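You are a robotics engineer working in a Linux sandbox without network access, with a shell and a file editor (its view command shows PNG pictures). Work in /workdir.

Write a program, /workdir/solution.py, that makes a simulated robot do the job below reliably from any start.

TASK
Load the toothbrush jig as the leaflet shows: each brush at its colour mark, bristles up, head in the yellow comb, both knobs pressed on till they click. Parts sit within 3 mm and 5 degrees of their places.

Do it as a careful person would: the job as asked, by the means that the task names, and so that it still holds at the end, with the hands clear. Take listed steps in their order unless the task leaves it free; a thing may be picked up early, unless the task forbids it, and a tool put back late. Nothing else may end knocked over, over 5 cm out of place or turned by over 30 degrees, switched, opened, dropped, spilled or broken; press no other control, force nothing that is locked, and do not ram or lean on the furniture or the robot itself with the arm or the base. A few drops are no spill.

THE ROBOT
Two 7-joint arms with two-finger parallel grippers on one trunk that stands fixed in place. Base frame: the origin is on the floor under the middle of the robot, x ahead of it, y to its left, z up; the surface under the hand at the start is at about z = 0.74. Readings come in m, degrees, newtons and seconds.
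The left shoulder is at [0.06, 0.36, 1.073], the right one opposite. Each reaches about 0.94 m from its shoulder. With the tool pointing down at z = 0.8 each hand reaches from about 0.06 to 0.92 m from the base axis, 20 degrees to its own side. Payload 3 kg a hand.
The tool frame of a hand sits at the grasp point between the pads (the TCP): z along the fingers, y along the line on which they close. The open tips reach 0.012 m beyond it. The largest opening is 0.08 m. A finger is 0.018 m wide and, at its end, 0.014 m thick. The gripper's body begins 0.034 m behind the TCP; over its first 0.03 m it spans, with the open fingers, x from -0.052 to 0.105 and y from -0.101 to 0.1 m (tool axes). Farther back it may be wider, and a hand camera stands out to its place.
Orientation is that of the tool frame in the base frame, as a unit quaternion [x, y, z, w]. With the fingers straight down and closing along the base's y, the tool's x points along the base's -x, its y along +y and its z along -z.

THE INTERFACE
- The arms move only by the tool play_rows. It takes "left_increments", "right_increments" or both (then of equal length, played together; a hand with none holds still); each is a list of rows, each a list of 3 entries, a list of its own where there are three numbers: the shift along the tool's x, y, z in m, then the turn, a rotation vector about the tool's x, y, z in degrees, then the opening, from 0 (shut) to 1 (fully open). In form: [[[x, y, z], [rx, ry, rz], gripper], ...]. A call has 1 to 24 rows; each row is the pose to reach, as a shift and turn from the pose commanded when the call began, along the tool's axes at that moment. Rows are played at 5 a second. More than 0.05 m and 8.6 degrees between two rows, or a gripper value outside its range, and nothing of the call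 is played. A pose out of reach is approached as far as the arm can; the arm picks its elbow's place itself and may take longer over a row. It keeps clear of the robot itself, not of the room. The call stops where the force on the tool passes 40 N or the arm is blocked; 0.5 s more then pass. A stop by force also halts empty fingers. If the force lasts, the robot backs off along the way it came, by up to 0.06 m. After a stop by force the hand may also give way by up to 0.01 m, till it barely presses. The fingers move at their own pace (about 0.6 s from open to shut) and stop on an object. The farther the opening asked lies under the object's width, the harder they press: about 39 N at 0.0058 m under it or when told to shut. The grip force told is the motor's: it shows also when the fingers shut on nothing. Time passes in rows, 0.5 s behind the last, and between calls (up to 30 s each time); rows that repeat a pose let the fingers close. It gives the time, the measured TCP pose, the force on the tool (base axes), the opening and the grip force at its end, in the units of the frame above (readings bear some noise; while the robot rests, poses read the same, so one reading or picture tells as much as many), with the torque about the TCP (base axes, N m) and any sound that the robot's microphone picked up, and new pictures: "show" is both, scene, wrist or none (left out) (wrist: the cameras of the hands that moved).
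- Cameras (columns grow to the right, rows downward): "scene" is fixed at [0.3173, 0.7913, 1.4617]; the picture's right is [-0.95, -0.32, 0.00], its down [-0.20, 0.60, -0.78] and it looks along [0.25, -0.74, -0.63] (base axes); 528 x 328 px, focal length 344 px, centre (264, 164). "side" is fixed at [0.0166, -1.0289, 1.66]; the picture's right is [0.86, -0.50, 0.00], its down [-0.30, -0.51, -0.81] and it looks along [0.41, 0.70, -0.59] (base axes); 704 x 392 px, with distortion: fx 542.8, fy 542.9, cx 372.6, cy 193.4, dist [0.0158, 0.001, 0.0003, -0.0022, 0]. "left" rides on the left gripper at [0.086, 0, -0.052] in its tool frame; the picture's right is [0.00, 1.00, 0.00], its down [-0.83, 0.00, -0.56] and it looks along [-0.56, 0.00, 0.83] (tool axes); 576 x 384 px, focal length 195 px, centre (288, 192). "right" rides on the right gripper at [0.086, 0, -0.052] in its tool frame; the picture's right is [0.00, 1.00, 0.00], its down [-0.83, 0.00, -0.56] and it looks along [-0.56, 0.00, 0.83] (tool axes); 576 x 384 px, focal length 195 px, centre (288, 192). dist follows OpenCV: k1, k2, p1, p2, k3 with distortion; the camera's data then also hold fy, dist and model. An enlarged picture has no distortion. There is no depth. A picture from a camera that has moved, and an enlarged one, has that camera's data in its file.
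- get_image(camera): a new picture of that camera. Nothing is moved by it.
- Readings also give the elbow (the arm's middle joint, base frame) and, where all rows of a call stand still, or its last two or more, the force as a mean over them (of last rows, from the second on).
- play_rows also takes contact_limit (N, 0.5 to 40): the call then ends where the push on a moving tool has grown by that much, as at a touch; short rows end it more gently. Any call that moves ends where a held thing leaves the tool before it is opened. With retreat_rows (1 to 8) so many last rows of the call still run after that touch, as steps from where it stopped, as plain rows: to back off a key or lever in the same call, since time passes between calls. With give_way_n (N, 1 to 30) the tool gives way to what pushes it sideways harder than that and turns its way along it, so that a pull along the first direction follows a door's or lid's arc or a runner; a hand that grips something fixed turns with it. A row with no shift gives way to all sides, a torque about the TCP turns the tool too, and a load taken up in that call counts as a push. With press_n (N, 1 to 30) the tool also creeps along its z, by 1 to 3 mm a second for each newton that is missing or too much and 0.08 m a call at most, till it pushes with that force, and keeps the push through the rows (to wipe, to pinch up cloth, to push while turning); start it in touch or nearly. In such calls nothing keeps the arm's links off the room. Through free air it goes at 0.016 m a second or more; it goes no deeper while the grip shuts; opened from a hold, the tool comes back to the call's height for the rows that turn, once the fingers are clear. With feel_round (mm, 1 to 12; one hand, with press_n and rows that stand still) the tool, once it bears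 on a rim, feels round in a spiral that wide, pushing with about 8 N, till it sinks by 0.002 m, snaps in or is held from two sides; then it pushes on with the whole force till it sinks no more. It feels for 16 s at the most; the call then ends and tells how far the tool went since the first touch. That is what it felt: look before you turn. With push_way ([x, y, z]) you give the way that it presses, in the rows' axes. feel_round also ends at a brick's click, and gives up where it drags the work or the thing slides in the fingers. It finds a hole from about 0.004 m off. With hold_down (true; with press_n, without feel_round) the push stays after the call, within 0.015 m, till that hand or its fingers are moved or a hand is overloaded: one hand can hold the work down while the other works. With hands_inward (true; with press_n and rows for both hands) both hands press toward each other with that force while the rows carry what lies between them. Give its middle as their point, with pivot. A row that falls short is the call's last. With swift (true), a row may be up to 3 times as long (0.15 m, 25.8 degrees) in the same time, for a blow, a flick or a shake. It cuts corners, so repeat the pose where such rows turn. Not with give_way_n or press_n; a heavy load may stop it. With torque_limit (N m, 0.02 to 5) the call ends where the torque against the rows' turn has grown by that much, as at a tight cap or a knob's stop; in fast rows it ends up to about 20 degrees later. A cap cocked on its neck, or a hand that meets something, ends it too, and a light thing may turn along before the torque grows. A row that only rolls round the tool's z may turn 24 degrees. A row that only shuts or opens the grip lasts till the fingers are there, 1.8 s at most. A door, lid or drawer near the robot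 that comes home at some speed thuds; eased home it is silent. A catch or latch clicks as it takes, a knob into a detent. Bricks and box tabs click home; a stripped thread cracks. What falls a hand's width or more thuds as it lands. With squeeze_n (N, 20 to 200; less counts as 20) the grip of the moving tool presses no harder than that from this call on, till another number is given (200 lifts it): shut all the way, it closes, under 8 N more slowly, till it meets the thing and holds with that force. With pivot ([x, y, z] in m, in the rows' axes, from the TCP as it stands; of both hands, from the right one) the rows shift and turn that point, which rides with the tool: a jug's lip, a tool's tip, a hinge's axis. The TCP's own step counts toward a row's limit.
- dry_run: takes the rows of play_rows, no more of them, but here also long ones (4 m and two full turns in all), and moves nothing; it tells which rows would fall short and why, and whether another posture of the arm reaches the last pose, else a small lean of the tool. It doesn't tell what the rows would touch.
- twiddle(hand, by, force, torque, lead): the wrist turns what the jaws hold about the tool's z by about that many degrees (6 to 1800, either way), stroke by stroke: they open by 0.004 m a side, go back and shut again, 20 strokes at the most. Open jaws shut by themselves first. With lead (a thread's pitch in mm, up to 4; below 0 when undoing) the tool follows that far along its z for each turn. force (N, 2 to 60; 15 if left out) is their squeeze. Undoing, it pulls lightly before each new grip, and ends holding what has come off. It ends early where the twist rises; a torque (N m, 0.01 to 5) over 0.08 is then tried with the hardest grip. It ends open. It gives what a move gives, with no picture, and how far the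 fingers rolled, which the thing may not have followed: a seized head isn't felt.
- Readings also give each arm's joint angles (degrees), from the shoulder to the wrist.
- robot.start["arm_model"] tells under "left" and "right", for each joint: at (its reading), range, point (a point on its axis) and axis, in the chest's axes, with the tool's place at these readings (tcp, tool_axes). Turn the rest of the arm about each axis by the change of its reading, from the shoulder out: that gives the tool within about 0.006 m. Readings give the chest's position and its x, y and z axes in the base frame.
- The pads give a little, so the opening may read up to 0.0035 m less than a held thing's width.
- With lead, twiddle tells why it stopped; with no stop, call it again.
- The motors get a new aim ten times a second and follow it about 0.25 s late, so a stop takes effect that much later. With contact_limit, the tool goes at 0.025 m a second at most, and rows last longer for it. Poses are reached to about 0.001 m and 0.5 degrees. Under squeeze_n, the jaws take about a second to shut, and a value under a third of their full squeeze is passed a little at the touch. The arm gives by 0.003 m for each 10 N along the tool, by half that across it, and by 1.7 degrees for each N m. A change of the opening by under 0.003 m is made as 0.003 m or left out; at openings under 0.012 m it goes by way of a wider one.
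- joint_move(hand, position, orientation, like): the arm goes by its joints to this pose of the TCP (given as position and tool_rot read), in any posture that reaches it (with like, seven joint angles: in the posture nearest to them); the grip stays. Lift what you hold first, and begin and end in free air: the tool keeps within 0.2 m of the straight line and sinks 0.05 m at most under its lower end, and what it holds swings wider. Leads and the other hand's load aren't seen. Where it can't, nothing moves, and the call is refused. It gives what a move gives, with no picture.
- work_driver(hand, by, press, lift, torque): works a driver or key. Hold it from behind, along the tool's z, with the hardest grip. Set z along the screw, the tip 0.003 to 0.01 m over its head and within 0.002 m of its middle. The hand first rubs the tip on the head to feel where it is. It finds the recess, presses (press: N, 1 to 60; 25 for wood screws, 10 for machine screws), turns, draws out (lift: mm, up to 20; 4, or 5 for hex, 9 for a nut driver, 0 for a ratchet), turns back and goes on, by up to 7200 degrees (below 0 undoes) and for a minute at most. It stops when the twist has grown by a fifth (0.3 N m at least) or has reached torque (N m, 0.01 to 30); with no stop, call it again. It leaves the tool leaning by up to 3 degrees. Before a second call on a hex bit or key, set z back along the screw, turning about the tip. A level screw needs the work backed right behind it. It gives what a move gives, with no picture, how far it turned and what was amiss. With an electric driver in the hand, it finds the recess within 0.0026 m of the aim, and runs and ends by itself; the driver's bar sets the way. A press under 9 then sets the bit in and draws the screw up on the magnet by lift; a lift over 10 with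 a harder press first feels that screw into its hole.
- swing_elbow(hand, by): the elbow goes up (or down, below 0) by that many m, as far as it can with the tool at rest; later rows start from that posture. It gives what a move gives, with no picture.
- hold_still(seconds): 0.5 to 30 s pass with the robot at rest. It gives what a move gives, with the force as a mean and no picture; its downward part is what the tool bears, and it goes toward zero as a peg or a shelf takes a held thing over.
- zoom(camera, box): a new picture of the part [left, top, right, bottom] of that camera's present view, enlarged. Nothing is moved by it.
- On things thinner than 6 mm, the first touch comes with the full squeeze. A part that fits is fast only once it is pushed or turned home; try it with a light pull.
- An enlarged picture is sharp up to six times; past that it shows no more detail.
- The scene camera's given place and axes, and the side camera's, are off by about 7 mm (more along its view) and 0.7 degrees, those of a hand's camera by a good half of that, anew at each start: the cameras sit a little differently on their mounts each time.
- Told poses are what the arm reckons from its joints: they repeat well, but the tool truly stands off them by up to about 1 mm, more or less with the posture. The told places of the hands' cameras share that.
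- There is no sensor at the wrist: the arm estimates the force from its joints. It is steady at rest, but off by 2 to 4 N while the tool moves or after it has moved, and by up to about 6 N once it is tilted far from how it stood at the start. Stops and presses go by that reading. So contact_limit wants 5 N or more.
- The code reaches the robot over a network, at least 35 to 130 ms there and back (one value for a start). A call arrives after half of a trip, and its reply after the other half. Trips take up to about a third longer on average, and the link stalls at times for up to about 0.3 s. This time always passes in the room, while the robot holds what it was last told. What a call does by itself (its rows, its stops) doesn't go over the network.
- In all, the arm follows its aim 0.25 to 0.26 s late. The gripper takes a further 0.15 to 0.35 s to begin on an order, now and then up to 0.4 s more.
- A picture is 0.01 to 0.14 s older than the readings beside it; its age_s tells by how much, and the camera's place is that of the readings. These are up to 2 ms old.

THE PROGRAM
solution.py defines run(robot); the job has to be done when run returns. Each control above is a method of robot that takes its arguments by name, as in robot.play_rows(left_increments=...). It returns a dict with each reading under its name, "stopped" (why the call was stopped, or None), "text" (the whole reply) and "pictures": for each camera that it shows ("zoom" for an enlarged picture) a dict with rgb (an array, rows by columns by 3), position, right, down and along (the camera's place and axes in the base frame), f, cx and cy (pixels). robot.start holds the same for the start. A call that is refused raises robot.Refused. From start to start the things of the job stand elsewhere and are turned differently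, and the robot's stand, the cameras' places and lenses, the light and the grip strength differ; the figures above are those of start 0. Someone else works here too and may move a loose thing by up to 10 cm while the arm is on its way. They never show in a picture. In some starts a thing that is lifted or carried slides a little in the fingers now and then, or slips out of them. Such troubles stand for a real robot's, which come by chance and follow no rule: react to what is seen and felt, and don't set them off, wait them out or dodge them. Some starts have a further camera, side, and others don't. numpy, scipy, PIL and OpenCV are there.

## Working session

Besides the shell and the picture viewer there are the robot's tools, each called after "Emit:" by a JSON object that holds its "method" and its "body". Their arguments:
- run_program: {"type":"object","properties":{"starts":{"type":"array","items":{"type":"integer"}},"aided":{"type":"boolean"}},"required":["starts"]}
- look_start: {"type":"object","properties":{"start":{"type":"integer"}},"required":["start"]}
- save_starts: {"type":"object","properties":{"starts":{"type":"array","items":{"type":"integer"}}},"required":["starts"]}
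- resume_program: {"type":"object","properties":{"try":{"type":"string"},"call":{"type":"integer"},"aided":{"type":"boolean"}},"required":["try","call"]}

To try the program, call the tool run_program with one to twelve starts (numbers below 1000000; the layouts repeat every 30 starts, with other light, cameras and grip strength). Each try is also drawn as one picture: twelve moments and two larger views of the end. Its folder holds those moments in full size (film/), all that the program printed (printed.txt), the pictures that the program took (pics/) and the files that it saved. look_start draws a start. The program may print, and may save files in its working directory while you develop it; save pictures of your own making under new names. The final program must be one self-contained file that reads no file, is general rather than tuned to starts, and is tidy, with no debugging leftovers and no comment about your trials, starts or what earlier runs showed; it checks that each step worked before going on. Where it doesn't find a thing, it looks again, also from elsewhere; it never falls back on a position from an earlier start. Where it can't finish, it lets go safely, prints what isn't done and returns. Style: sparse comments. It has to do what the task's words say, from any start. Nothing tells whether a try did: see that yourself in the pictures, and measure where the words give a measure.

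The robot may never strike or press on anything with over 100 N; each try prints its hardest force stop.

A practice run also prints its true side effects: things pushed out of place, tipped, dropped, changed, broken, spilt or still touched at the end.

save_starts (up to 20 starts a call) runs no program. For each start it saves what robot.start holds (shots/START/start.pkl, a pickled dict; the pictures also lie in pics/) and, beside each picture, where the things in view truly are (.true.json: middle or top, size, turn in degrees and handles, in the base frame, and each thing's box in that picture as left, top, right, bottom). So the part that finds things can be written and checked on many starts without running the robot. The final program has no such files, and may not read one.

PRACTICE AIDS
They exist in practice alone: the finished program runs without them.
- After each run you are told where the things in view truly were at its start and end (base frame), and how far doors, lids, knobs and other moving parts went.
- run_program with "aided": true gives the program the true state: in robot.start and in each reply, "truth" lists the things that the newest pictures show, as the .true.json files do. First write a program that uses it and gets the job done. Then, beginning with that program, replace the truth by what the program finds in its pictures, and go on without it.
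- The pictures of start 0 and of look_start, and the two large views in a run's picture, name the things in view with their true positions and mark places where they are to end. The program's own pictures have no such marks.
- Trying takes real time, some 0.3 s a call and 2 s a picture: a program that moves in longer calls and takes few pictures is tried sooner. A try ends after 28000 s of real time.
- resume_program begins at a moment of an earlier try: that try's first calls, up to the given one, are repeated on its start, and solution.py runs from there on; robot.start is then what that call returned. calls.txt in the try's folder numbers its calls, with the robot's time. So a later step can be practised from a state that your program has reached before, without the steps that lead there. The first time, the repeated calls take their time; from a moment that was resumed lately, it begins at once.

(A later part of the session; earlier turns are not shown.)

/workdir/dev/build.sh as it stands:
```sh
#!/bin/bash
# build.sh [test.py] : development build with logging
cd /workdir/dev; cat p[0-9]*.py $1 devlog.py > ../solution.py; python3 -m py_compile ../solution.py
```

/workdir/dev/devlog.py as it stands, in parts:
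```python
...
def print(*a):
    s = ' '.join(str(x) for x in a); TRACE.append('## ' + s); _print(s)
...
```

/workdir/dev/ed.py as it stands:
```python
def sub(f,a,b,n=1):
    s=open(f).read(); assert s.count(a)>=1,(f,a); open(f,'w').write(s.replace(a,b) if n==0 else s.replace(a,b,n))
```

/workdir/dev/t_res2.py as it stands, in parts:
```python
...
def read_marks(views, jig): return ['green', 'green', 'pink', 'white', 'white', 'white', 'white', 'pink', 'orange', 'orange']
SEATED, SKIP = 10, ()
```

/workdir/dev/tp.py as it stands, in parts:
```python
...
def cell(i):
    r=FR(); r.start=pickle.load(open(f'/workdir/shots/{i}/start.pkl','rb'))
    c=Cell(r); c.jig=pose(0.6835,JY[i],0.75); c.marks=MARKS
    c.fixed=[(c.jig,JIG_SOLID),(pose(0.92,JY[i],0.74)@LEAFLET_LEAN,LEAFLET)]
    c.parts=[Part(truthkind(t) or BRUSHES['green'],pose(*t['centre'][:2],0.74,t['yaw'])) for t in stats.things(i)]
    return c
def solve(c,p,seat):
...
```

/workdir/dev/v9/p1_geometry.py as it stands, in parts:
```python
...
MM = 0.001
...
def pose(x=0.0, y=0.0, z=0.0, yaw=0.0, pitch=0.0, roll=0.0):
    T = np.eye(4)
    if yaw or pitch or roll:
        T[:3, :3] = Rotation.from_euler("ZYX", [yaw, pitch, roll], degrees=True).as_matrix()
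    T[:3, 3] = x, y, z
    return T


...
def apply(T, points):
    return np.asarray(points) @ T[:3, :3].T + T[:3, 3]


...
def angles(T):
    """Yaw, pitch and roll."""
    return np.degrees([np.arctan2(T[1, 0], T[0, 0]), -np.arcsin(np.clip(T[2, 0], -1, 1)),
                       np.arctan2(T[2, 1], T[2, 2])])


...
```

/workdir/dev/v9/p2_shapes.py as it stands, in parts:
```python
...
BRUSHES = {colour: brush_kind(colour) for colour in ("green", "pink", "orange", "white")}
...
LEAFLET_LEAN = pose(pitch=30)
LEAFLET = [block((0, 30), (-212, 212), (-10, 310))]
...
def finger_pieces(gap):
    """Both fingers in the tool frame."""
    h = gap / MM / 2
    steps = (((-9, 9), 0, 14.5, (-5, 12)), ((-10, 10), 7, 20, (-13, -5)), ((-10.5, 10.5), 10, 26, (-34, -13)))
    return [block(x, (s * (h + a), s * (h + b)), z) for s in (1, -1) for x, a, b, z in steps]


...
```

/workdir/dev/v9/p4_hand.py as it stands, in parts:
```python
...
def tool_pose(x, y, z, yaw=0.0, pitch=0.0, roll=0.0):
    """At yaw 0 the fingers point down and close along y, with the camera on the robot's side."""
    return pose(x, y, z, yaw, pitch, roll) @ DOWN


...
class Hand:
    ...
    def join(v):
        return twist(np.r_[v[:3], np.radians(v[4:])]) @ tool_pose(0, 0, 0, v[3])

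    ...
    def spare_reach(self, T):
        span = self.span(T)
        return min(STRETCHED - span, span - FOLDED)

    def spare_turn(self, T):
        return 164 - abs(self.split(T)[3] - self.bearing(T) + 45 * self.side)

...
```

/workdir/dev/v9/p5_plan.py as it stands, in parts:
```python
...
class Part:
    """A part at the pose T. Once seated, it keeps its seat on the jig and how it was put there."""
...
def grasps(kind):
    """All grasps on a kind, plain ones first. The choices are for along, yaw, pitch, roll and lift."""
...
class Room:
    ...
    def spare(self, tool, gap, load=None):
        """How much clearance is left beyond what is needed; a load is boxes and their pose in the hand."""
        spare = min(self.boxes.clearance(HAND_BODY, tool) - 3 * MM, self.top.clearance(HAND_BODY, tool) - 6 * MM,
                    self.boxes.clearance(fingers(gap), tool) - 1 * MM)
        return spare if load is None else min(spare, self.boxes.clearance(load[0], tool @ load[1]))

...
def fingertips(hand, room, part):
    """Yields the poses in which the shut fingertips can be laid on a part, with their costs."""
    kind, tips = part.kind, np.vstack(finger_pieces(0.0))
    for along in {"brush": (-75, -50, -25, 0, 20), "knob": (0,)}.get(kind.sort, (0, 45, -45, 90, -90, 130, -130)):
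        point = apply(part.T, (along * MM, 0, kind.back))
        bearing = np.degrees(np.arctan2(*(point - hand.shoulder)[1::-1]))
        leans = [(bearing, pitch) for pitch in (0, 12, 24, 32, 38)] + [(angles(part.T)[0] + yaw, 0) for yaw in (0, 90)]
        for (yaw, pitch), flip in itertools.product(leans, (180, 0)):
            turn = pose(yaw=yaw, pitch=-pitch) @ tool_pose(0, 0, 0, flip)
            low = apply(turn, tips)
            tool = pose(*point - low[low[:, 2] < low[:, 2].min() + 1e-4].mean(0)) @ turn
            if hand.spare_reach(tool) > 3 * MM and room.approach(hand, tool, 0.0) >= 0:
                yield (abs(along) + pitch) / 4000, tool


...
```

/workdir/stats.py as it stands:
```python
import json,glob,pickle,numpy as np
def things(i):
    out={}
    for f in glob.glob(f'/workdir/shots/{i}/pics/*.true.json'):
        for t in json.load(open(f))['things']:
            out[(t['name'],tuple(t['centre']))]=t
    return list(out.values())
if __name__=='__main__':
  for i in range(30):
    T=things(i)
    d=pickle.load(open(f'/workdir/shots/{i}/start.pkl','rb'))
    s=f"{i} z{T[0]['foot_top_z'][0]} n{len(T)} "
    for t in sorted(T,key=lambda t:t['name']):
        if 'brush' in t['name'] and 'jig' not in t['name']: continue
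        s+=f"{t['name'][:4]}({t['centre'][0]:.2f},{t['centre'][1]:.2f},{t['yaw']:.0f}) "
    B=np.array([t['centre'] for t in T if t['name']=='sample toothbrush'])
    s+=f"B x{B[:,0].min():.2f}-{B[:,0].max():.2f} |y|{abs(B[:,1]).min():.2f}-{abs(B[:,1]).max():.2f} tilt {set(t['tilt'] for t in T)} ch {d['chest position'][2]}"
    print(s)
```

Emit:
{"method": "run_program", "body": {"starts": [165,166,167,168,169,170,171,172,173,174,175,176]}}

```text
start 165: the program ran to its end; ended at 1052 s after 616 calls; force stops 0; side effects: none; picture: runs/063_start165/film.png
truly, at the start (base frame, m): handle comb middle [0.443, 0.042, 0.753], turned 133.0 degrees; neck comb middle [0.8, -0.055, 0.753], turned -88.0 degrees; sample toothbrush middle [0.405, 0.338, 0.749], turned -160.0 degrees; sample toothbrush middle [0.549, -0.219, 0.749], turned -92.0 degrees; sample toothbrush middle [0.659, 0.357, 0.749], turned 92.0 degrees; sample toothbrush middle [0.609, -0.242, 0.749], turned 86.0 degrees; sample toothbrush middle [0.817, 0.342, 0.749], turned -101.0 degrees; sample toothbrush middle [0.745, -0.3, 0.749], turned 96.0 degrees; sample toothbrush middle [0.544, 0.418, 0.749], turned 95.0 degrees; sample toothbrush middle [0.924, -0.227, 0.749], turned -42.0 degrees; sample toothbrush middle [0.681, -0.27, 0.749], turned -77.0 degrees; sample toothbrush middle [0.724, 0.349, 0.749], turned 87.0 degrees; keeper bar middle [0.868, 0.051, 0.745], turned -89.0 degrees; push knob middle [0.417, 0.217, 0.749], turned 62.0 degrees; push knob middle [0.465, -0.206, 0.749], turned 127.0 degrees
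truly, at the end (base frame, m): handle comb middle [0.635, 0.051, 0.763], turned 90.0 degrees; neck comb middle [0.732, 0.051, 0.763], turned -90.0 degrees; sample toothbrush middle [0.685, 0.182, 0.775], turned 0.0 degrees; sample toothbrush middle [0.683, 0.153, 0.775], turned 0.0 degrees; sample toothbrush middle [0.684, 0.124, 0.775], turned 0.0 degrees; sample toothbrush middle [0.683, 0.037, 0.775], turned 0.0 degrees; sample toothbrush middle [0.683, 0.066, 0.775], turned 0.0 degrees; sample toothbrush middle [0.683, 0.007, 0.775], turned 0.0 degrees; sample toothbrush middle [0.684, 0.095, 0.775], turned 0.0 degrees; sample toothbrush middle [0.685, -0.021, 0.775], turned 0.0 degrees; sample toothbrush middle [0.684, -0.08, 0.775], turned 0.0 degrees; sample toothbrush middle [0.684, -0.05, 0.775], turned 0.0 degrees; keeper bar middle [0.69, 0.05, 0.784], turned -90.0 degrees; push knob middle [0.689, 0.216, 0.799], turned 129.0 degrees; push knob middle [0.689, -0.116, 0.799], turned 125.0 degrees
Looking again: the yellow comb slipped out of the fingers.
Looking again: the brass knob slipped out of the fingers.
Looking again: the fingers missed the brass knob.
The jig is loaded.

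start 166: the program ran to its end; ended at 1034 s after 577 calls; force stops 0; side effects: none; picture: runs/063_start166/film.png
truly, at the start (base frame, m): handle comb middle [0.433, -0.001, 0.753], turned 134.0 degrees; neck comb middle [0.823, -0.016, 0.753], turned -93.0 degrees; sample toothbrush middle [0.489, 0.281, 0.749], turned -91.0 degrees; sample toothbrush middle [0.374, -0.352, 0.749], turned -19.0 degrees; sample toothbrush middle [0.668, 0.292, 0.749], turned 97.0 degrees; sample toothbrush middle [0.518, -0.365, 0.749], turned 79.0 degrees; sample toothbrush middle [0.834, 0.282, 0.749], turned -116.0 degrees; sample toothbrush middle [0.721, -0.488, 0.749], turned -89.0 degrees; sample toothbrush middle [0.54, 0.282, 0.749], turned 78.0 degrees; sample toothbrush middle [0.786, -0.324, 0.749], turned -103.0 degrees; sample toothbrush middle [0.606, -0.434, 0.749], turned 100.0 degrees; sample toothbrush middle [0.75, 0.245, 0.749], turned -82.0 degrees; keeper bar middle [0.877, -0.05, 0.745], turned -90.0 degrees; push knob middle [0.586, 0.151, 0.749], turned 55.0 degrees; push knob middle [0.458, -0.213, 0.749], turned 106.0 degrees
truly, at the end (base frame, m): handle comb middle [0.635, -0.049, 0.763], turned 90.0 degrees; neck comb middle [0.732, -0.049, 0.763], turned -90.0 degrees; sample toothbrush middle [0.683, 0.081, 0.775], turned 0.0 degrees; sample toothbrush middle [0.683, 0.052, 0.775], turned 0.0 degrees; sample toothbrush middle [0.684, 0.023, 0.775], turned 0.0 degrees; sample toothbrush middle [0.683, -0.064, 0.775], turned 0.0 degrees; sample toothbrush middle [0.684, -0.035, 0.775], turned 0.0 degrees; sample toothbrush middle [0.683, -0.093, 0.775], turned 0.0 degrees; sample toothbrush middle [0.683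, -0.006, 0.775], turned 0.0 degrees; sample toothbrush middle [0.683, -0.122, 0.775], turned 0.0 degrees; sample toothbrush middle [0.683, -0.18, 0.775], turned 0.0 degrees; sample toothbrush middle [0.683, -0.15, 0.775], turned 0.0 degrees; keeper bar middle [0.689, -0.049, 0.784], turned -90.0 degrees; push knob middle [0.689, 0.116, 0.799], turned 56.0 degrees; push knob middle [0.689, -0.216, 0.799], turned 108.0 degrees
Looking again: the yellow comb stays askew in its seat.
The jig is loaded.

start 167: the program ran to its end; ended at 724 s after 431 calls; force stops 0; side effects: none; picture: runs/063_start167/film.png
truly, at the start (base frame, m): handle comb middle [0.498, -0.014, 0.753], turned 79.0 degrees; neck comb middle [0.824, 0.006, 0.753], turned -89.0 degrees; sample toothbrush middle [0.47, 0.396, 0.749], turned 108.0 degrees; sample toothbrush middle [0.412, -0.326, 0.749], turned 145.0 degrees; sample toothbrush middle [0.685, 0.403, 0.749], turned 94.0 degrees; sample toothbrush middle [0.613, -0.382, 0.749], turned 93.0 degrees; sample toothbrush middle [0.815, 0.384, 0.749], turned -90.0 degrees; sample toothbrush middle [0.737, -0.266, 0.749], turned 95.0 degrees; sample toothbrush middle [0.603, 0.34, 0.749], turned -68.0 degrees; sample toothbrush middle [0.86, -0.367, 0.749], turned -78.0 degrees; sample toothbrush middle [0.663, -0.294, 0.749], turned -84.0 degrees; sample toothbrush middle [0.758, 0.383, 0.749], turned -97.0 degrees; keeper bar middle [0.869, 0.049, 0.745], turned -91.0 degrees; push knob middle [0.449, 0.174, 0.749], turned 153.0 degrees; push knob middle [0.396, -0.126, 0.749], turned -119.0 degrees
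truly, at the end (base frame, m): handle comb middle [0.635, 0.051, 0.763], turned 90.0 degrees; neck comb middle [0.732, 0.051, 0.763], turned -90.0 degrees; sample toothbrush middle [0.683, 0.181, 0.775], turned 0.0 degrees; sample toothbrush middle [0.683, 0.153, 0.775], turned 0.0 degrees; sample toothbrush middle [0.683, 0.124, 0.775], turned 0.0 degrees; sample toothbrush middle [0.683, 0.008, 0.775], turned 0.0 degrees; sample toothbrush middle [0.684, 0.095, 0.775], turned 0.0 degrees; sample toothbrush middle [0.684, 0.037, 0.775], turned 0.0 degrees; sample toothbrush middle [0.684, 0.066, 0.775], turned 0.0 degrees; sample toothbrush middle [0.683, -0.021, 0.775], turned 0.0 degrees; sample toothbrush middle [0.684, -0.08, 0.775], turned 0.0 degrees; sample toothbrush middle [0.684, -0.05, 0.775], turned 0.0 degrees; keeper bar middle [0.69, 0.05, 0.784], turned -90.0 degrees; push knob middle [0.689, 0.216, 0.799], turned 154.0 degrees; push knob middle [0.689, -0.116, 0.799], turned -114.0 degrees
The jig is loaded.

start 168: the program ran to its end; ended at 890 s after 521 calls; force stops 0; side effects: none; picture: runs/063_start168/film.png
truly, at the start (base frame, m): handle comb middle [0.436, -0.014, 0.753], turned -78.0 degrees; neck comb middle [0.877, -0.013, 0.753], turned -87.0 degrees; sample toothbrush middle [0.48, 0.241, 0.749], turned 146.0 degrees; sample toothbrush middle [0.382, -0.375, 0.749], turned -37.0 degrees; sample toothbrush middle [0.673, 0.37, 0.749], turned -85.0 degrees; sample toothbrush middle [0.502, -0.384, 0.749], turned 90.0 degrees; sample toothbrush middle [0.892, 0.251, 0.749], turned 36.0 degrees; sample toothbrush middle [0.734, -0.335, 0.749], turned 87.0 degrees; sample toothbrush middle [0.622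, 0.25, 0.749], turned 90.0 degrees; sample toothbrush middle [0.831, -0.378, 0.749], turned -60.0 degrees; sample toothbrush middle [0.662, -0.377, 0.749], turned -95.0 degrees; sample toothbrush middle [0.776, 0.313, 0.749], turned -98.0 degrees; keeper bar middle [0.799, -0.078, 0.745], turned -90.0 degrees; push knob middle [0.552, 0.084, 0.749], turned 28.0 degrees; push knob middle [0.637, -0.254, 0.749], turned -2.0 degrees
truly, at the end (base frame, m): handle comb middle [0.635, -0.049, 0.763], turned -90.0 degrees; neck comb middle [0.732, -0.049, 0.763], turned -90.0 degrees; sample toothbrush middle [0.684, 0.082, 0.775], turned 0.0 degrees; sample toothbrush middle [0.683, 0.053, 0.775], turned 0.0 degrees; sample toothbrush middle [0.683, 0.024, 0.775], turned 0.0 degrees; sample toothbrush middle [0.683, -0.092, 0.775], turned 0.0 degrees; sample toothbrush middle [0.683, -0.006, 0.775], turned 0.0 degrees; sample toothbrush middle [0.683, -0.064, 0.775], turned 0.0 degrees; sample toothbrush middle [0.683, -0.034, 0.775], turned 0.0 degrees; sample toothbrush middle [0.683, -0.121, 0.775], turned 0.0 degrees; sample toothbrush middle [0.684, -0.18, 0.775], turned 0.0 degrees; sample toothbrush middle [0.683, -0.15, 0.775], turned 0.0 degrees; keeper bar middle [0.689, -0.049, 0.784], turned -90.0 degrees; push knob middle [0.689, 0.116, 0.799], turned 28.0 degrees; push knob middle [0.689, -0.216, 0.799], turned -3.0 degrees
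Looking again: the orange brush is not where it was.
The jig is loaded.

start 169: the program ran to its end; ended at 1068 s after 597 calls; force stops 0; side effects: none; picture: runs/063_start169/film.png
truly, at the start (base frame, m): handle comb middle [0.471, 0.014, 0.753], turned -70.0 degrees; neck comb middle [0.816, -0.024, 0.753], turned -92.0 degrees; sample toothbrush middle [0.456, 0.358, 0.749], turned -118.0 degrees; sample toothbrush middle [0.334, -0.32, 0.749], turned 66.0 degrees; sample toothbrush middle [0.646, 0.31, 0.749], turned 91.0 degrees; sample toothbrush middle [0.5, -0.339, 0.749], turned 88.0 degrees; sample toothbrush middle [0.886, 0.3, 0.749], turned 47.0 degrees; sample toothbrush middle [0.721, -0.387, 0.749], turned 92.0 degrees; sample toothbrush middle [0.596, 0.26, 0.749], turned 93.0 degrees; sample toothbrush middle [0.809, -0.379, 0.749], turned -56.0 degrees; sample toothbrush middle [0.66, -0.467, 0.749], turned -102.0 degrees; sample toothbrush middle [0.762, 0.279, 0.749], turned 75.0 degrees; keeper bar middle [0.869, -0.067, 0.745], turned -89.0 degrees; push knob middle [0.538, 0.226, 0.749], turned 138.0 degrees; push knob middle [0.573, -0.249, 0.749], turned 160.0 degrees
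truly, at the end (base frame, m): handle comb middle [0.635, -0.049, 0.763], turned -90.0 degrees; neck comb middle [0.732, -0.049, 0.763], turned 90.0 degrees; sample toothbrush middle [0.683, 0.082, 0.775], turned 0.0 degrees; sample toothbrush middle [0.684, 0.053, 0.775], turned 0.0 degrees; sample toothbrush middle [0.685, 0.024, 0.775], turned 0.0 degrees; sample toothbrush middle [0.683, -0.063, 0.775], turned 0.0 degrees; sample toothbrush middle [0.684, -0.005, 0.775], turned 0.0 degrees; sample toothbrush middle [0.684, -0.092, 0.775], turned 0.0 degrees; sample toothbrush middle [0.683, -0.034, 0.775], turned 0.0 degrees; sample toothbrush middle [0.684, -0.121, 0.775], turned 0.0 degrees; sample toothbrush middle [0.683, -0.179, 0.775], turned 0.0 degrees; sample toothbrush middle [0.684, -0.151, 0.775], turned 0.0 degrees; keeper bar middle [0.689, -0.05, 0.784], turned -90.0 degrees; push knob middle [0.689, 0.116, 0.799], turned 138.0 degrees; push knob middle [0.689, -0.216, 0.799], turned 160.0 degrees
Looking again: the blue comb slipped out of the fingers.
Looking again: the yellow comb slipped out of the fingers.
Looking again: the green brush slipped out of the fingers.
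The jig is loaded.

start 170: the program ran to its end; ended at 727 s after 437 calls; force stops 0; side effects: none; picture: runs/063_start170/film.png
truly, at the start (base frame, m): handle comb middle [0.471, -0.086, 0.753], turned -116.0 degrees; neck comb middle [0.806, -0.029, 0.753], turned -86.0 degrees; sample toothbrush middle [0.475, 0.256, 0.749], turned 71.0 degrees; sample toothbrush middle [0.492, -0.36, 0.749], turned 17.0 degrees; sample toothbrush middle [0.676, 0.267, 0.749], turned 90.0 degrees; sample toothbrush middle [0.615, -0.374, 0.749], turned 89.0 degrees; sample toothbrush middle [0.846, 0.266, 0.749], turned -133.0 degrees; sample toothbrush middle [0.741, -0.397, 0.749], turned -82.0 degrees; sample toothbrush middle [0.571, 0.305, 0.749], turned 99.0 degrees; sample toothbrush middle [0.83, -0.338, 0.749], turned 110.0 degrees; sample toothbrush middle [0.672, -0.419, 0.749], turned -75.0 degrees; sample toothbrush middle [0.733, 0.25, 0.749], turned -97.0 degrees; keeper bar middle [0.873, -0.033, 0.745], turned -92.0 degrees; push knob middle [0.45, 0.135, 0.749], turned -103.0 degrees; push knob middle [0.393, -0.259, 0.749], turned -11.0 degrees
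truly, at the end (base frame, m): handle comb middle [0.635, -0.049, 0.763], turned -90.0 degrees; neck comb middle [0.732, -0.05, 0.763], turned -90.0 degrees; sample toothbrush middle [0.683, 0.081, 0.775], turned 0.0 degrees; sample toothbrush middle [0.683, 0.052, 0.775], turned 0.0 degrees; sample toothbrush middle [0.683, 0.023, 0.775], turned 0.0 degrees; sample toothbrush middle [0.683, -0.064, 0.775], turned 0.0 degrees; sample toothbrush middle [0.684, -0.035, 0.775], turned 0.0 degrees; sample toothbrush middle [0.683, -0.093, 0.775], turned 0.0 degrees; sample toothbrush middle [0.685, -0.006, 0.775], turned 0.0 degrees; sample toothbrush middle [0.684, -0.122, 0.775], turned 0.0 degrees; sample toothbrush middle [0.683, -0.18, 0.775], turned 0.0 degrees; sample toothbrush middle [0.683, -0.151, 0.775], turned 0.0 degrees; keeper bar middle [0.69, -0.049, 0.784], turned -90.0 degrees; push knob middle [0.689, 0.116, 0.799], turned -103.0 degrees; push knob middle [0.689, -0.216, 0.799], turned -10.0 degrees
The jig is loaded.

start 171: the program ran to its end; ended at 661 s after 408 calls; force stops 0; side effects: none; picture: runs/063_start171/film.png
truly, at the start (base frame, m): handle comb middle [0.441, 0.144, 0.753], turned 85.0 degrees; neck comb middle [0.834, 0.204, 0.753], turned -86.0 degrees; sample toothbrush middle [0.49, 0.455, 0.749], turned 92.0 degrees; sample toothbrush middle [0.419, -0.248, 0.749], turned -65.0 degrees; sample toothbrush middle [0.68, 0.471, 0.749], turned 94.0 degrees; sample toothbrush middle [0.552, -0.099, 0.749], turned -90.0 degrees; sample toothbrush middle [0.808, 0.503, 0.749], turned 75.0 degrees; sample toothbrush middle [0.73, -0.156, 0.749], turned -91.0 degrees; sample toothbrush middle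 [0.581, 0.454, 0.749], turned 93.0 degrees; sample toothbrush middle [0.798, -0.115, 0.749], turned 87.0 degrees; sample toothbrush middle [0.591, -0.166, 0.749], turned 90.0 degrees; sample toothbrush middle [0.74, 0.442, 0.749], turned 86.0 degrees; keeper bar middle [0.885, 0.085, 0.745], turned -90.0 degrees; push knob middle [0.506, 0.263, 0.749], turned 163.0 degrees; push knob middle [0.514, -0.064, 0.749], turned 168.0 degrees
truly, at the end (base frame, m): handle comb middle [0.635, 0.15, 0.763], turned 90.0 degrees; neck comb middle [0.732, 0.151, 0.763], turned -90.0 degrees; sample toothbrush middle [0.683, 0.281, 0.775], turned 0.0 degrees; sample toothbrush middle [0.683, 0.252, 0.775], turned 0.0 degrees; sample toothbrush middle [0.684, 0.223, 0.775], turned 0.0 degrees; sample toothbrush middle [0.684, 0.136, 0.775], turned 0.0 degrees; sample toothbrush middle [0.684, 0.194, 0.775], turned 0.0 degrees; sample toothbrush middle [0.685, 0.107, 0.775], turned 0.0 degrees; sample toothbrush middle [0.684, 0.165, 0.775], turned 0.0 degrees; sample toothbrush middle [0.684, 0.078, 0.775], turned 0.0 degrees; sample toothbrush middle [0.683, 0.02, 0.775], turned 0.0 degrees; sample toothbrush middle [0.684, 0.049, 0.775], turned 0.0 degrees; keeper bar middle [0.69, 0.149, 0.784], turned -90.0 degrees; push knob middle [0.689, 0.316, 0.799], turned 163.0 degrees; push knob middle [0.689, -0.016, 0.799], turned 168.0 degrees
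The jig is loaded.

start 172: the program ran to its end; ended at 1001 s after 584 calls; force stops 0; side effects: none; picture: runs/063_start172/film.png
truly, at the start (base frame, m): handle comb middle [0.487, -0.026, 0.753], turned -100.0 degrees; neck comb middle [0.822, 0.004, 0.753], turned -84.0 degrees; sample toothbrush middle [0.48, 0.296, 0.749], turned 94.0 degrees; sample toothbrush middle [0.473, -0.241, 0.749], turned -19.0 degrees; sample toothbrush middle [0.67, 0.38, 0.749], turned 78.0 degrees; sample toothbrush middle [0.616, -0.289, 0.749], turned 86.0 degrees; sample toothbrush middle [0.858, 0.386, 0.749], turned 32.0 degrees; sample toothbrush middle [0.784, -0.285, 0.749], turned -97.0 degrees; sample toothbrush middle [0.574, 0.342, 0.749], turned 93.0 degrees; sample toothbrush middle [0.904, -0.267, 0.749], turned -86.0 degrees; sample toothbrush middle [0.723, -0.323, 0.749], turned -84.0 degrees; sample toothbrush middle [0.737, 0.334, 0.749], turned -93.0 degrees; keeper bar middle [0.88, 0.081, 0.745], turned -87.0 degrees; push knob middle [0.528, 0.36, 0.749], turned -64.0 degrees; push knob middle [0.553, -0.092, 0.749], turned -163.0 degrees
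truly, at the end (base frame, m): handle comb middle [0.635, 0.051, 0.763], turned -90.0 degrees; neck comb middle [0.732, 0.051, 0.763], turned -90.0 degrees; sample toothbrush middle [0.685, 0.182, 0.775], turned 0.0 degrees; sample toothbrush middle [0.685, 0.153, 0.775], turned 0.0 degrees; sample toothbrush middle [0.684, 0.124, 0.775], turned 0.0 degrees; sample toothbrush middle [0.683, 0.007, 0.775], turned 0.0 degrees; sample toothbrush middle [0.685, 0.095, 0.775], turned 0.0 degrees; sample toothbrush middle [0.683, 0.036, 0.775], turned 0.0 degrees; sample toothbrush middle [0.684, 0.066, 0.775], turned 0.0 degrees; sample toothbrush middle [0.683, -0.021, 0.775], turned 0.0 degrees; sample toothbrush middle [0.685, -0.079, 0.775], turned 0.0 degrees; sample toothbrush middle [0.683, -0.05, 0.775], turned 0.0 degrees; keeper bar middle [0.69, 0.05, 0.784], turned -90.0 degrees; push knob middle [0.689, 0.216, 0.799], turned -63.0 degrees; push knob middle [0.689, -0.116, 0.799], turned -163.0 degrees
Looking again: the white brush did not go in.
Looking again: the orange brush is not where it was.
The jig is loaded.

start 173: the program ran to its end; ended at 1278 s after 676 calls; force stops 1, the hardest at 40 N; side effects: none; picture: runs/063_start173/film.png
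truly, at the start (base frame, m): handle comb middle [0.401, 0.007, 0.753], turned 99.0 degrees; neck comb middle [0.831, 0.006, 0.753], turned -91.0 degrees; sample toothbrush middle [0.488, 0.269, 0.749], turned 81.0 degrees; sample toothbrush middle [0.394, -0.286, 0.749], turned -127.0 degrees; sample toothbrush middle [0.546, 0.225, 0.749], turned 83.0 degrees; sample toothbrush middle [0.59, -0.328, 0.749], turned 99.0 degrees; sample toothbrush middle [0.888, 0.312, 0.749], turned -134.0 degrees; sample toothbrush middle [0.75, -0.363, 0.749], turned 89.0 degrees; sample toothbrush middle [0.674, 0.397, 0.749], turned -101.0 degrees; sample toothbrush middle [0.826, -0.335, 0.749], turned -89.0 degrees; sample toothbrush middle [0.663, -0.377, 0.749], turned 97.0 degrees; sample toothbrush middle [0.754, 0.274, 0.749], turned 79.0 degrees; keeper bar middle [0.882, -0.169, 0.745], turned 93.0 degrees; push knob middle [0.514, 0.103, 0.749], turned 148.0 degrees; push knob middle [0.536, -0.259, 0.749], turned -175.0 degrees
truly, at the end (base frame, m): handle comb middle [0.635, -0.049, 0.763], turned 90.0 degrees; neck comb middle [0.732, -0.05, 0.763], turned -90.0 degrees; sample toothbrush middle [0.683, 0.081, 0.775], turned -1.0 degrees; sample toothbrush middle [0.683, 0.052, 0.775], turned -1.0 degrees; sample toothbrush middle [0.683, 0.023, 0.775], turned -1.0 degrees; sample toothbrush middle [0.683, -0.064, 0.775], turned -1.0 degrees; sample toothbrush middle [0.684, -0.006, 0.775], turned -1.0 degrees; sample toothbrush middle [0.683, -0.093, 0.775], turned -1.0 degrees; sample toothbrush middle [0.683, -0.035, 0.775], turned 0.0 degrees; sample toothbrush middle [0.683, -0.122, 0.775], turned 0.0 degrees; sample toothbrush middle [0.683, -0.18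, 0.775], turned 0.0 degrees; sample toothbrush middle [0.684, -0.151, 0.775], turned -1.0 degrees; keeper bar middle [0.69, -0.049, 0.784], turned 90.0 degrees; push knob middle [0.689, 0.116, 0.799], turned 149.0 degrees; push knob middle [0.689, -0.216, 0.799], turned -175.0 degrees
Looking again: the yellow comb slipped out of the fingers.
Looking again: the yellow comb is not where it was.
Looking again: the white brush slipped out of the fingers.
The jig is loaded.

start 174: the program ran to its end; ended at 2051 s after 955 calls; force stops 0; side effects: none; picture: runs/063_start174/film.png
truly, at the start (base frame, m): handle comb middle [0.533, 0.061, 0.753], turned -92.0 degrees; neck comb middle [0.81, 0.02, 0.753], turned -92.0 degrees; sample toothbrush middle [0.345, 0.396, 0.749], turned -82.0 degrees; sample toothbrush middle [0.524, -0.275, 0.749], turned 88.0 degrees; sample toothbrush middle [0.682, 0.427, 0.749], turned 85.0 degrees; sample toothbrush middle [0.597, -0.321, 0.749], turned 92.0 degrees; sample toothbrush middle [0.945, 0.403, 0.749], turned -130.0 degrees; sample toothbrush middle [0.725, -0.313, 0.749], turned 87.0 degrees; sample toothbrush middle [0.599, 0.321, 0.749], turned 66.0 degrees; sample toothbrush middle [0.815, -0.264, 0.749], turned 113.0 degrees; sample toothbrush middle [0.657, -0.288, 0.749], turned -86.0 degrees; sample toothbrush middle [0.826, 0.356, 0.749], turned -80.0 degrees; keeper bar middle [0.877, 0.05, 0.745], turned -90.0 degrees; push knob middle [0.489, 0.228, 0.749], turned 115.0 degrees; toothbrush jig leaflet middle [1.003, 0.081, 0.873], turned -89.0 degrees
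truly, at the end (base frame, m): handle comb middle [0.635, 0.051, 0.763], turned -90.0 degrees; neck comb middle [0.732, 0.051, 0.763], turned -90.0 degrees; sample toothbrush middle [0.683, 0.182, 0.775], turned 0.0 degrees; sample toothbrush middle [0.683, 0.152, 0.775], turned 0.0 degrees; sample toothbrush middle [0.685, 0.124, 0.775], turned 0.0 degrees; sample toothbrush middle [0.683, 0.036, 0.775], turned 0.0 degrees; sample toothbrush middle [0.968, 0.454, 0.749], turned -130.0 degrees; sample toothbrush middle [0.684, 0.066, 0.775], turned 0.0 degrees; sample toothbrush middle [0.685, 0.095, 0.775], turned 0.0 degrees; sample toothbrush middle [0.815, -0.264, 0.749], turned 113.0 degrees; sample toothbrush middle [0.657, -0.288, 0.749], turned -86.0 degrees; sample toothbrush middle [0.826, 0.356, 0.749], turned -80.0 degrees; keeper bar middle [0.877, 0.05, 0.745], turned -90.0 degrees; push knob middle [0.489, 0.228, 0.749], turned 115.0 degrees; push knob middle [0.397, -0.038, 0.749], turned 112.0 degrees
Looking again: the blue comb slipped out of the fingers.
Looking again: the white brush is not where it was.
Looking again: no white brush is within reach.
Looking again: no white brush is within reach.
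Looking again: no white brush is within reach.
Looking again: no white brush is within reach.
Looking again: no white brush is within reach.
Looking again: no white brush is within reach.
Looking again: no white brush is within reach.
Looking again: no white brush is within reach.
Looking again: no white brush is within reach.
Looking again: no white brush is within reach.
Looking again: no white brush is within reach.
Giving up: the white brush could not be seated. Not loaded: white brush, pink brush, orange brush, orange brush, red bar, brass knob, brass knob.

start 175: the program ran to its end; ended at 862 s after 510 calls; force stops 0; side effects: none; picture: runs/063_start175/film.png
truly, at the start (base frame, m): handle comb middle [0.419, -0.002, 0.753], turned 39.0 degrees; neck comb middle [0.801, 0.04, 0.753], turned -90.0 degrees; sample toothbrush middle [0.447, 0.366, 0.749], turned 135.0 degrees; sample toothbrush middle [0.377, -0.225, 0.749], turned -34.0 degrees; sample toothbrush middle [0.674, 0.402, 0.749], turned 77.0 degrees; sample toothbrush middle [0.557, -0.364, 0.749], turned -84.0 degrees; sample toothbrush middle [0.815, 0.309, 0.749], turned -69.0 degrees; sample toothbrush middle [0.74, -0.321, 0.749], turned 72.0 degrees; sample toothbrush middle [0.57, 0.421, 0.749], turned 81.0 degrees; sample toothbrush middle [0.845, -0.287, 0.749], turned -114.0 degrees; sample toothbrush middle [0.62, -0.299, 0.749], turned -87.0 degrees; sample toothbrush middle [0.74, 0.371, 0.749], turned -90.0 degrees; keeper bar middle [0.895, 0.096, 0.745], turned -89.0 degrees; push knob middle [0.48, 0.19, 0.749], turned 141.0 degrees; push knob middle [0.56, -0.138, 0.749], turned 94.0 degrees
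truly, at the end (base frame, m): handle comb middle [0.635, 0.051, 0.763], turned 90.0 degrees; neck comb middle [0.732, 0.051, 0.763], turned 90.0 degrees; sample toothbrush middle [0.684, 0.181, 0.775], turned 0.0 degrees; sample toothbrush middle [0.683, 0.153, 0.775], turned 0.0 degrees; sample toothbrush middle [0.683, 0.124, 0.775], turned 0.0 degrees; sample toothbrush middle [0.685, 0.007, 0.775], turned 0.0 degrees; sample toothbrush middle [0.684, 0.066, 0.775], turned 0.0 degrees; sample toothbrush middle [0.683, 0.036, 0.775], turned 0.0 degrees; sample toothbrush middle [0.684, 0.095, 0.775], turned 0.0 degrees; sample toothbrush middle [0.684, -0.021, 0.775], turned 0.0 degrees; sample toothbrush middle [0.683, -0.079, 0.775], turned 0.0 degrees; sample toothbrush middle [0.684, -0.05, 0.775], turned 0.0 degrees; keeper bar middle [0.689, 0.05, 0.784], turned -90.0 degrees; push knob middle [0.689, 0.216, 0.799], turned 141.0 degrees; push knob middle [0.689, -0.116, 0.799], turned 94.0 degrees
Looking again: the white brush is not where it was.
The jig is loaded.

start 176: the program ran to its end; ended at 724 s after 433 calls; force stops 0; side effects: none; picture: runs/063_start176/film.png
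truly, at the start (base frame, m): handle comb middle [0.496, -0.002, 0.753], turned -99.0 degrees; neck comb middle [0.817, 0.088, 0.753], turned -91.0 degrees; sample toothbrush middle [0.476, 0.369, 0.749], turned 91.0 degrees; sample toothbrush middle [0.421, -0.228, 0.749], turned 171.0 degrees; sample toothbrush middle [0.678, 0.372, 0.749], turned 82.0 degrees; sample toothbrush middle [0.555, -0.308, 0.749], turned 95.0 degrees; sample toothbrush middle [0.883, 0.488, 0.749], turned -31.0 degrees; sample toothbrush middle [0.735, -0.254, 0.749], turned 96.0 degrees; sample toothbrush middle [0.536, 0.275, 0.749], turned 85.0 degrees; sample toothbrush middle [0.823, -0.302, 0.749], turned -86.0 degrees; sample toothbrush middle [0.614, -0.297, 0.749], turned -79.0 degrees; sample toothbrush middle [0.744, 0.414, 0.749], turned -80.0 degrees; keeper bar middle [0.867, 0.031, 0.745], turned -89.0 degrees; push knob middle [0.425, 0.194, 0.749], turned 148.0 degrees; push knob middle [0.429, 0.005, 0.749], turned -2.0 degrees
truly, at the end (base frame, m): handle comb middle [0.635, 0.051, 0.763], turned -90.0 degrees; neck comb middle [0.732, 0.051, 0.763], turned 90.0 degrees; sample toothbrush middle [0.684, 0.182, 0.775], turned 0.0 degrees; sample toothbrush middle [0.683, 0.152, 0.775], turned 0.0 degrees; sample toothbrush middle [0.683, 0.124, 0.775], turned 0.0 degrees; sample toothbrush middle [0.684, 0.007, 0.775], turned 0.0 degrees; sample toothbrush middle [0.683, 0.094, 0.775], turned 0.0 degrees; sample toothbrush middle [0.683, 0.036, 0.775], turned 0.0 degrees; sample toothbrush middle [0.685, 0.066, 0.775], turned 0.0 degrees; sample toothbrush middle [0.683, -0.022, 0.775], turned 0.0 degrees; sample toothbrush middle [0.686, -0.08, 0.775],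 turned 0.0 degrees; sample toothbrush middle [0.683, -0.051, 0.775], turned 0.0 degrees; keeper bar middle [0.689, 0.05, 0.784], turned -90.0 degrees; push knob middle [0.689, 0.216, 0.799], turned 148.0 degrees; push knob middle [0.689, -0.116, 0.799], turned -2.0 degrees
The jig is loaded.
```

```bash
cd /workdir/dev; cat tp.py | head -50; ls ../runs/063_start174/film; ls ../runs/063_start174/pics | wc -l
```

```text
from off import *
import stats
class FR: pass
JY=pickle.load(open('jy.pkl','rb'))
MARKS='green green pink white white white white pink orange orange'.split()
def cell(i):
    r=FR(); r.start=pickle.load(open(f'/workdir/shots/{i}/start.pkl','rb'))
    c=Cell(r); c.jig=pose(0.6835,JY[i],0.75); c.marks=MARKS
    c.fixed=[(c.jig,JIG_SOLID),(pose(0.92,JY[i],0.74)@LEAFLET_LEAN,LEAFLET)]
    c.parts=[Part(truthkind(t) or BRUSHES['green'],pose(*t['centre'][:2],0.74,t['yaw'])) for t in stats.things(i)]
    return c
def solve(c,p,seat):
    out=''
    for n in range(8):
        pl=plan_direct(c.hands,*c.rooms(p),p,seat)
        if pl: return out+(f'd{pl[0]:.1f}' if pl[0]>2 else '')
        pl=plan_relay(c.hands,*c.rooms(p),p,seat)
        if pl: g=pl[1]; out+=f'R({g.along},p{g.pitch},r{g.roll},s{g.skew})'; p.T=pl[2]; continue
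        pl=plan_drag(c.hands,c.room(p),p)
        if not pl: return out+f'NONE{show(p.T)[:4]}'
        out+=f'D{norm(pl[2])*1000:.0f}'; p.T=pose(*pl[2]*0.9)@p.T
    return out+'LOOP'
if __name__=='__main__':
  for i in map(int,sys.argv[1:]) if sys.argv[1:] else range(30):
    c=cell(i); t0=time.time(); out=f'{i} jy{JY[i]:.2f} n{len(c.parts)} '
    for k,(kind,local) in enumerate(c.steps()):
        if kind.sort=='brush': kind=BRUSHES['green']
        L=c.loose(kind)
        if not L: continue
        p=max(L,key=lambda p:p.T[0,3]); r=solve(c,p,c.jig@local)
        if r: out+=f'{kind.name[0]}:{r} '
        p.T=c.jig@local; p.seat=local
    print(out,f'{time.time()-t0:.0f}s',flush=True)
00_0s.png
01_40s.png
02_122s.png
03_210s.png
04_338s.png
05_468s.png
06_715s.png
07_994s.png
08_1226s.png
09_1457s.png
10_1811s.png
11_2051s.png
630
```

View /workdir/runs/063_start174/film.png

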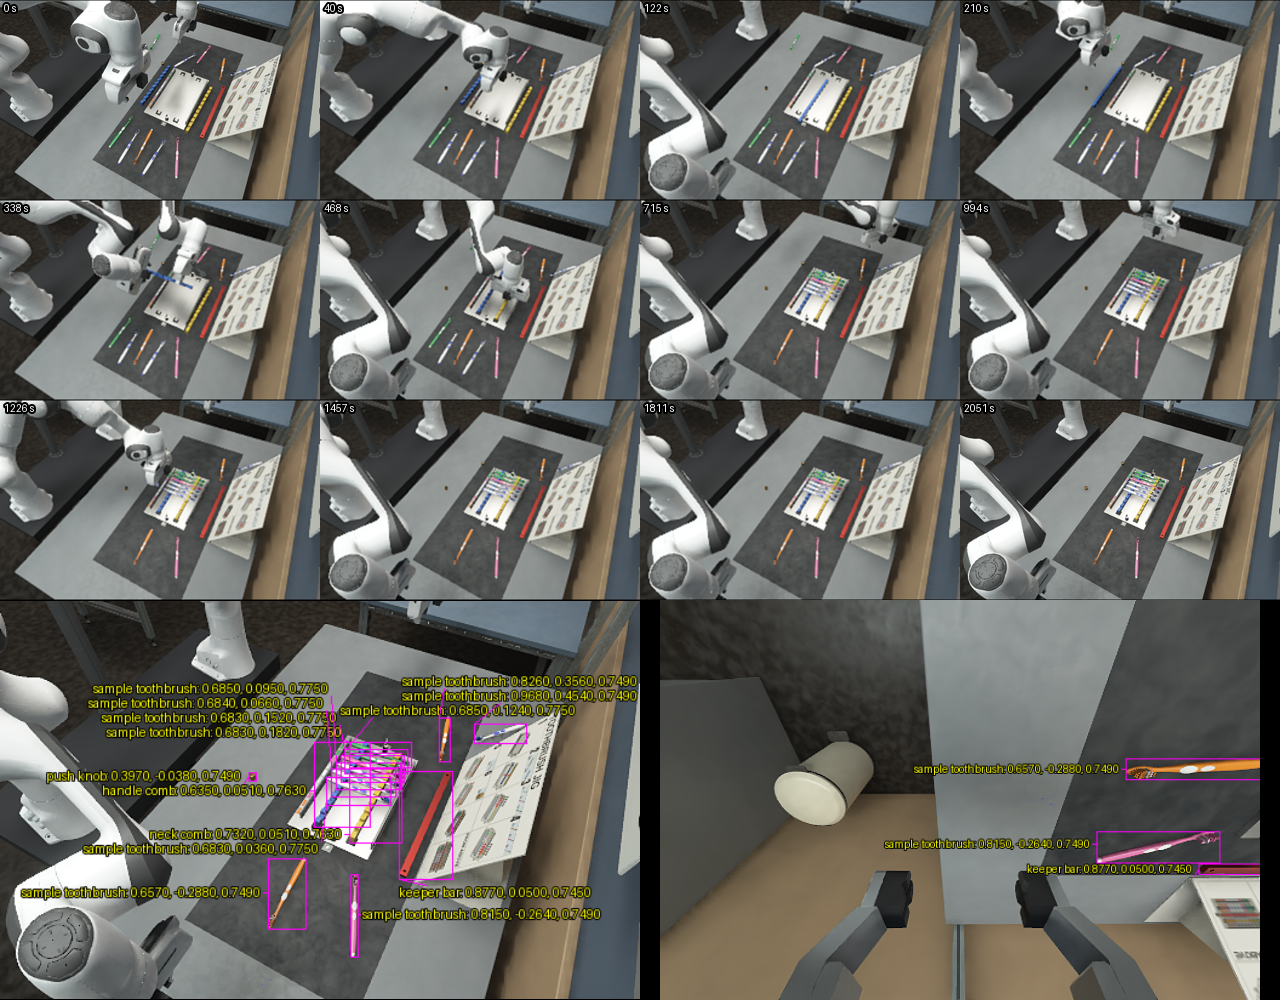

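```bash
cd /workdir/dev; cat > tfar.py <<'E'
from tp import *
c=cell(24); h=c.hands[0]; print('shoulder',h.shoulder)
c.fixed[1]=(pose(0.925,0.079,0.74,1)@LEAFLET_LEAN,LEAFLET)
K=BRUSHES['green']
p=Part(K,pose(0.968,0.454,0.74,-130)); c.parts=[p,Part(K,pose(0.826,0.356,0.74,-80))]
room=c.room(p)
best=sorted(((h.spare_reach(p.T@g.approach),g) for g in grasps(K)),key=lambda t:-t[0])[:5]
for s,g in best: print(round(s,4),g.along,g.yaw,g.pitch,g.roll,g.skew,round(room.spare(p.T@g.approach,g.gap),4),round(h.spare_turn(p.T@g.approach)))
tips=np.vstack(finger_pieces(0.0))
for along,z in ((20,11),(45,8),(78,18)):
  point=apply(p.T,(along*MM,0,z*MM)); bearing=np.degrees(np.arctan2(*(point-h.shoulder)[1::-1]))
  for pitch in (32,38,44,50,56):
    out=[]
    for flip in (180,0):
        turn=pose(yaw=bearing,pitch=-pitch)@tool_pose(0,0,0,flip); low=apply(turn,tips)
        tool=pose(*point-low[low[:,2]<low[:,2].min()+1e-4].mean(0))@turn
        out.append((round(h.spare_reach(tool),4),round(room.spare(tool,0.0),4),round(h.spare_turn(tool))))
    print(along,pitch,out)
E
python3 tfar.py
```

```text
shoulder [0.06  0.36  1.073]
-0.0167 52 0 32 5 0 0.0018 82
-0.0167 52 180 32 5 0 -0.0028 66
-0.0167 52 0 32 5 0 0.0018 82
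-0.0167 52 180 32 5 0 -0.0031 66
-0.0183 16 0 38 0 -45 0.0103 29
20 32 [(np.float64(-0.0253), 0.014, 29), (np.float64(-0.0253), np.float64(0.0055), 119)]
20 38 [(np.float64(-0.0168), 0.014, 29), (np.float64(-0.0168), np.float64(-0.0056), 119)]
20 44 [(np.float64(-0.0115), np.float64(0.0126), 29), (np.float64(-0.0115), np.float64(-0.0164), 119)]
20 50 [(np.float64(-0.0096), np.float64(0.0054), 29), (np.float64(-0.0096), np.float64(-0.0271), 119)]
20 56 [(np.float64(-0.011), np.float64(-0.0018), 29), (np.float64(-0.011), np.float64(-0.0374), 119)]
45 32 [(np.float64(-0.009), 0.014, 29), (np.float64(-0.009), np.float64(-0.0016), 119)]
45 38 [(np.float64(-0.0008), 0.014, 29), (np.float64(-0.0008), np.float64(-0.0129), 119)]
45 44 [(np.float64(0.0042), np.float64(0.0096), 29), (np.float64(0.0042), np.float64(-0.0194), 119)]
45 50 [(np.float64(0.0058), np.float64(0.0024), 29), (np.float64(0.0058), np.float64(-0.0301), 119)]
45 56 [(np.float64(0.0041), np.float64(-0.0048), 29), (np.float64(0.0041), np.float64(-0.0404), 119)]
78 32 [(np.float64(0.0153), 0.014, 29), (np.float64(0.0153), np.float64(0.0045), 119)]
78 38 [(np.float64(0.0236), 0.014, 29), (np.float64(0.0236), np.float64(-0.0063), 119)]
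78 44 [(np.float64(0.0287), 0.014, 29), (np.float64(0.0287), np.float64(-0.0099), 119)]
78 50 [(np.float64(0.0304), np.float64(0.0124), 29), (np.float64(0.0304), np.float64(-0.0201), 119)]
78 56 [(np.float64(0.0287), np.float64(0.0052), 29), (np.float64(0.0287), np.float64(-0.0304), 119)]
```

```bash
cd /workdir/dev; cat > tfar2.py <<'E'
from tp import *
from multiprocessing import Pool
K=BRUSHES['green']
def one(a):
    x,y,yaw=a
    c=cell(24); c.fixed[1]=(pose(0.925,0.079,0.74,1)@LEAFLET_LEAN,LEAFLET)
    p=Part(K,pose(x,y,0.74,yaw)); c.parts=[p]
    r=solve(c,p,c.jig@pose(0,-0.04,0.016))
    return '-' if 'NONE' in r or 'LOOP' in r else (r[:1] or '.')
xs=(0.92,0.94,0.96,0.98,1.0,1.02); yaws=range(-180,180,20)
with Pool(8) as P:
  for y in (0.45,):
    print('y',y,'yaw -180..160')
    for x in xs: print(x,' '.join(P.map(one,[(x,y,w) for w in yaws])),flush=True)
E
nproc; time python3 tfar2.py
```

```text
2
y 0.45 yaw -180..160
0.92 d d R R R R R d . . . . d R R R R R
0.94 R R R R - - R R d d d d R R - R R R
0.96 R R R - - - D R R d d R R - - - - R
0.98 R R - - - - - D R R R R - - - - - -
1.0 - - - - - - - - D R R - - - - - - -
1.02 - - - - - - - - - - - - - - - - - -
real	0m18.200s
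user	0m24.689s
sys	0m0.890s
```

```bash
cd /workdir/dev; python3 - <<'E'
from ed import sub
sub('p5_plan.py','''    for along in {"brush": (-75, -50, -25, 0, 20), "knob": (0,)}.get(kind.sort, (0, 45, -45, 90, -90, 130, -130)):
        point = apply(part.T, (along * MM, 0, kind.back))
''','''    places = {"brush": (-75, -50, -25, 0, 20, 76), "knob": (0,)}.get(kind.sort, (0, 45, -45, 90, -90, 130, -130))
    for along in places:
        top = max(piece[:, 2].max() for piece in kind.solid if piece[:, 0].min() <= along * MM <= piece[:, 0].max())
        point = apply(part.T, (along * MM, 0, top))
''')
sub('p5_plan.py','''        leans = [(bearing, pitch) for pitch in (0, 12, 24, 32, 38)] + [(angles(part.T)[0] + yaw, 0) for yaw in (0, 90)]
''','''        leans = [(bearing, pitch) for pitch in (0, 12, 24, 32, 38, 46)]
        leans += [(angles(part.T)[0] + yaw, 0) for yaw in (0, 90)]
''')
E
cat off.py | head -20; time python3 tfar2.py
```

```text
"""offline helpers"""
import sys,glob,pickle,types,time,json
sys.path.insert(0,'/workdir/dev'); sys.path.insert(0,'/workdir')
from mont import mont
src=''.join(open(f).read() for f in sorted(glob.glob('/workdir/dev/p[0-9]*.py')))
exec(compile(src,'/tmp/all.py','exec'),globals()); open('/tmp/all.py','w').write(src)
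np.set_printoptions(precision=3,suppress=True,linewidth=170)
NOTES=[]
def note(*a): NOTES.append(' '.join(str(x) for x in a))
def show(T): return np.round(np.r_[T[:3, 3] * 1000, angles(T)], 1).tolist()
def fake(mount=None,gains=None):
    return types.SimpleNamespace(mount=np.eye(4) if mount is None else mount,gains=np.ones(3,np.float32) if gains is None else gains,doubt=0.004,tool=np.eye(4),gap=0.08)
def mkview(l,hand):
    T=np.eye(4); T[:3,:3]=Rotation.from_quat(l['q']).as_matrix(); T[:3,3]=l['p']
    hand.tool=T; hand.gap=l['gap']; v=View(l['pic'],hand); v.tag=l.get('tag'); return v
def draw(view,outline,T,obstacles=None,reach=0.0012,k=1,im=None):
    if im is None: im=cv2.resize(view.rgb,None,fx=k,fy=k,interpolation=cv2.INTER_CUBIC)
    e=view.edges(T,outline,reach,obstacles); px=view.project(apply(T,e.points))[0]; ok=e.agreeing(T)
    for p,o in zip(px,ok): cv2.circle(im,tuple(np.round(((p+0.5)*k-0.5)*8).astype(int)),6,(0,255,0) if o else (255,0,255),-1,shift=3)
    return im
y 0.45 yaw -180..160
0.92 d d R R R R R d . . . . d R R R R R
0.94 R R R R D D R R d d d d R R D R R R
0.96 R R R D - - D R R d d R R - - D D R
0.98 R R D D - - - D R R R R D - - - D D
1.0 D D D - - - - - D R R D - - - - - D
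1.02 - - - - - - - - - - - - - - - - - -
real	0m17.436s
user	0m26.938s
sys	0m0.734s
```

```bash
cd /workdir/dev; awk '$2>1440 && $2<1500' ../runs/063_start174/calls.txt | head -3; awk '$2>700 && $2<790' ../runs/063_start174/calls.txt | tr '\n' ';' | cut -c1-900; sed 's/SEATED, SKIP = 10/SEATED, SKIP = 8/' t_res2.py > t_res3.py; ./build.sh t_res3.py
```

```text
686 1456.5 s play_rows
687 1457.6 s play_rows
688 1459.3 s joint_move
362 706.0 s play_rows;363 710.8 s play_rows;364 710.9 s zoom;365 714.8 s play_rows;366 714.9 s zoom;367 718.7 s play_rows;368 718.9 s zoom;369 726.5 s play_rows;370 726.7 s get_image;371 730.3 s play_rows;372 730.5 s get_image;373 732.5 s play_rows;374 732.6 s get_image;375 734.7 s play_rows;376 734.8 s get_image;377 738.2 s play_rows;378 739.2 s play_rows;379 743.2 s play_rows;380 744.2 s play_rows;381 744.4 s get_image;382 748.0 s play_rows;383 749.0 s play_rows;384 749.2 s get_image;385 751.2 s play_rows;386 752.3 s play_rows;387 752.4 s get_image;388 754.4 s play_rows;389 754.6 s get_image;390 778.4 s play_rows;391 783.2 s play_rows;392 784.2 s play_rows;393 784.4 s zoom;394 788.2 s play_rows;395 788.4 s zoom;
```

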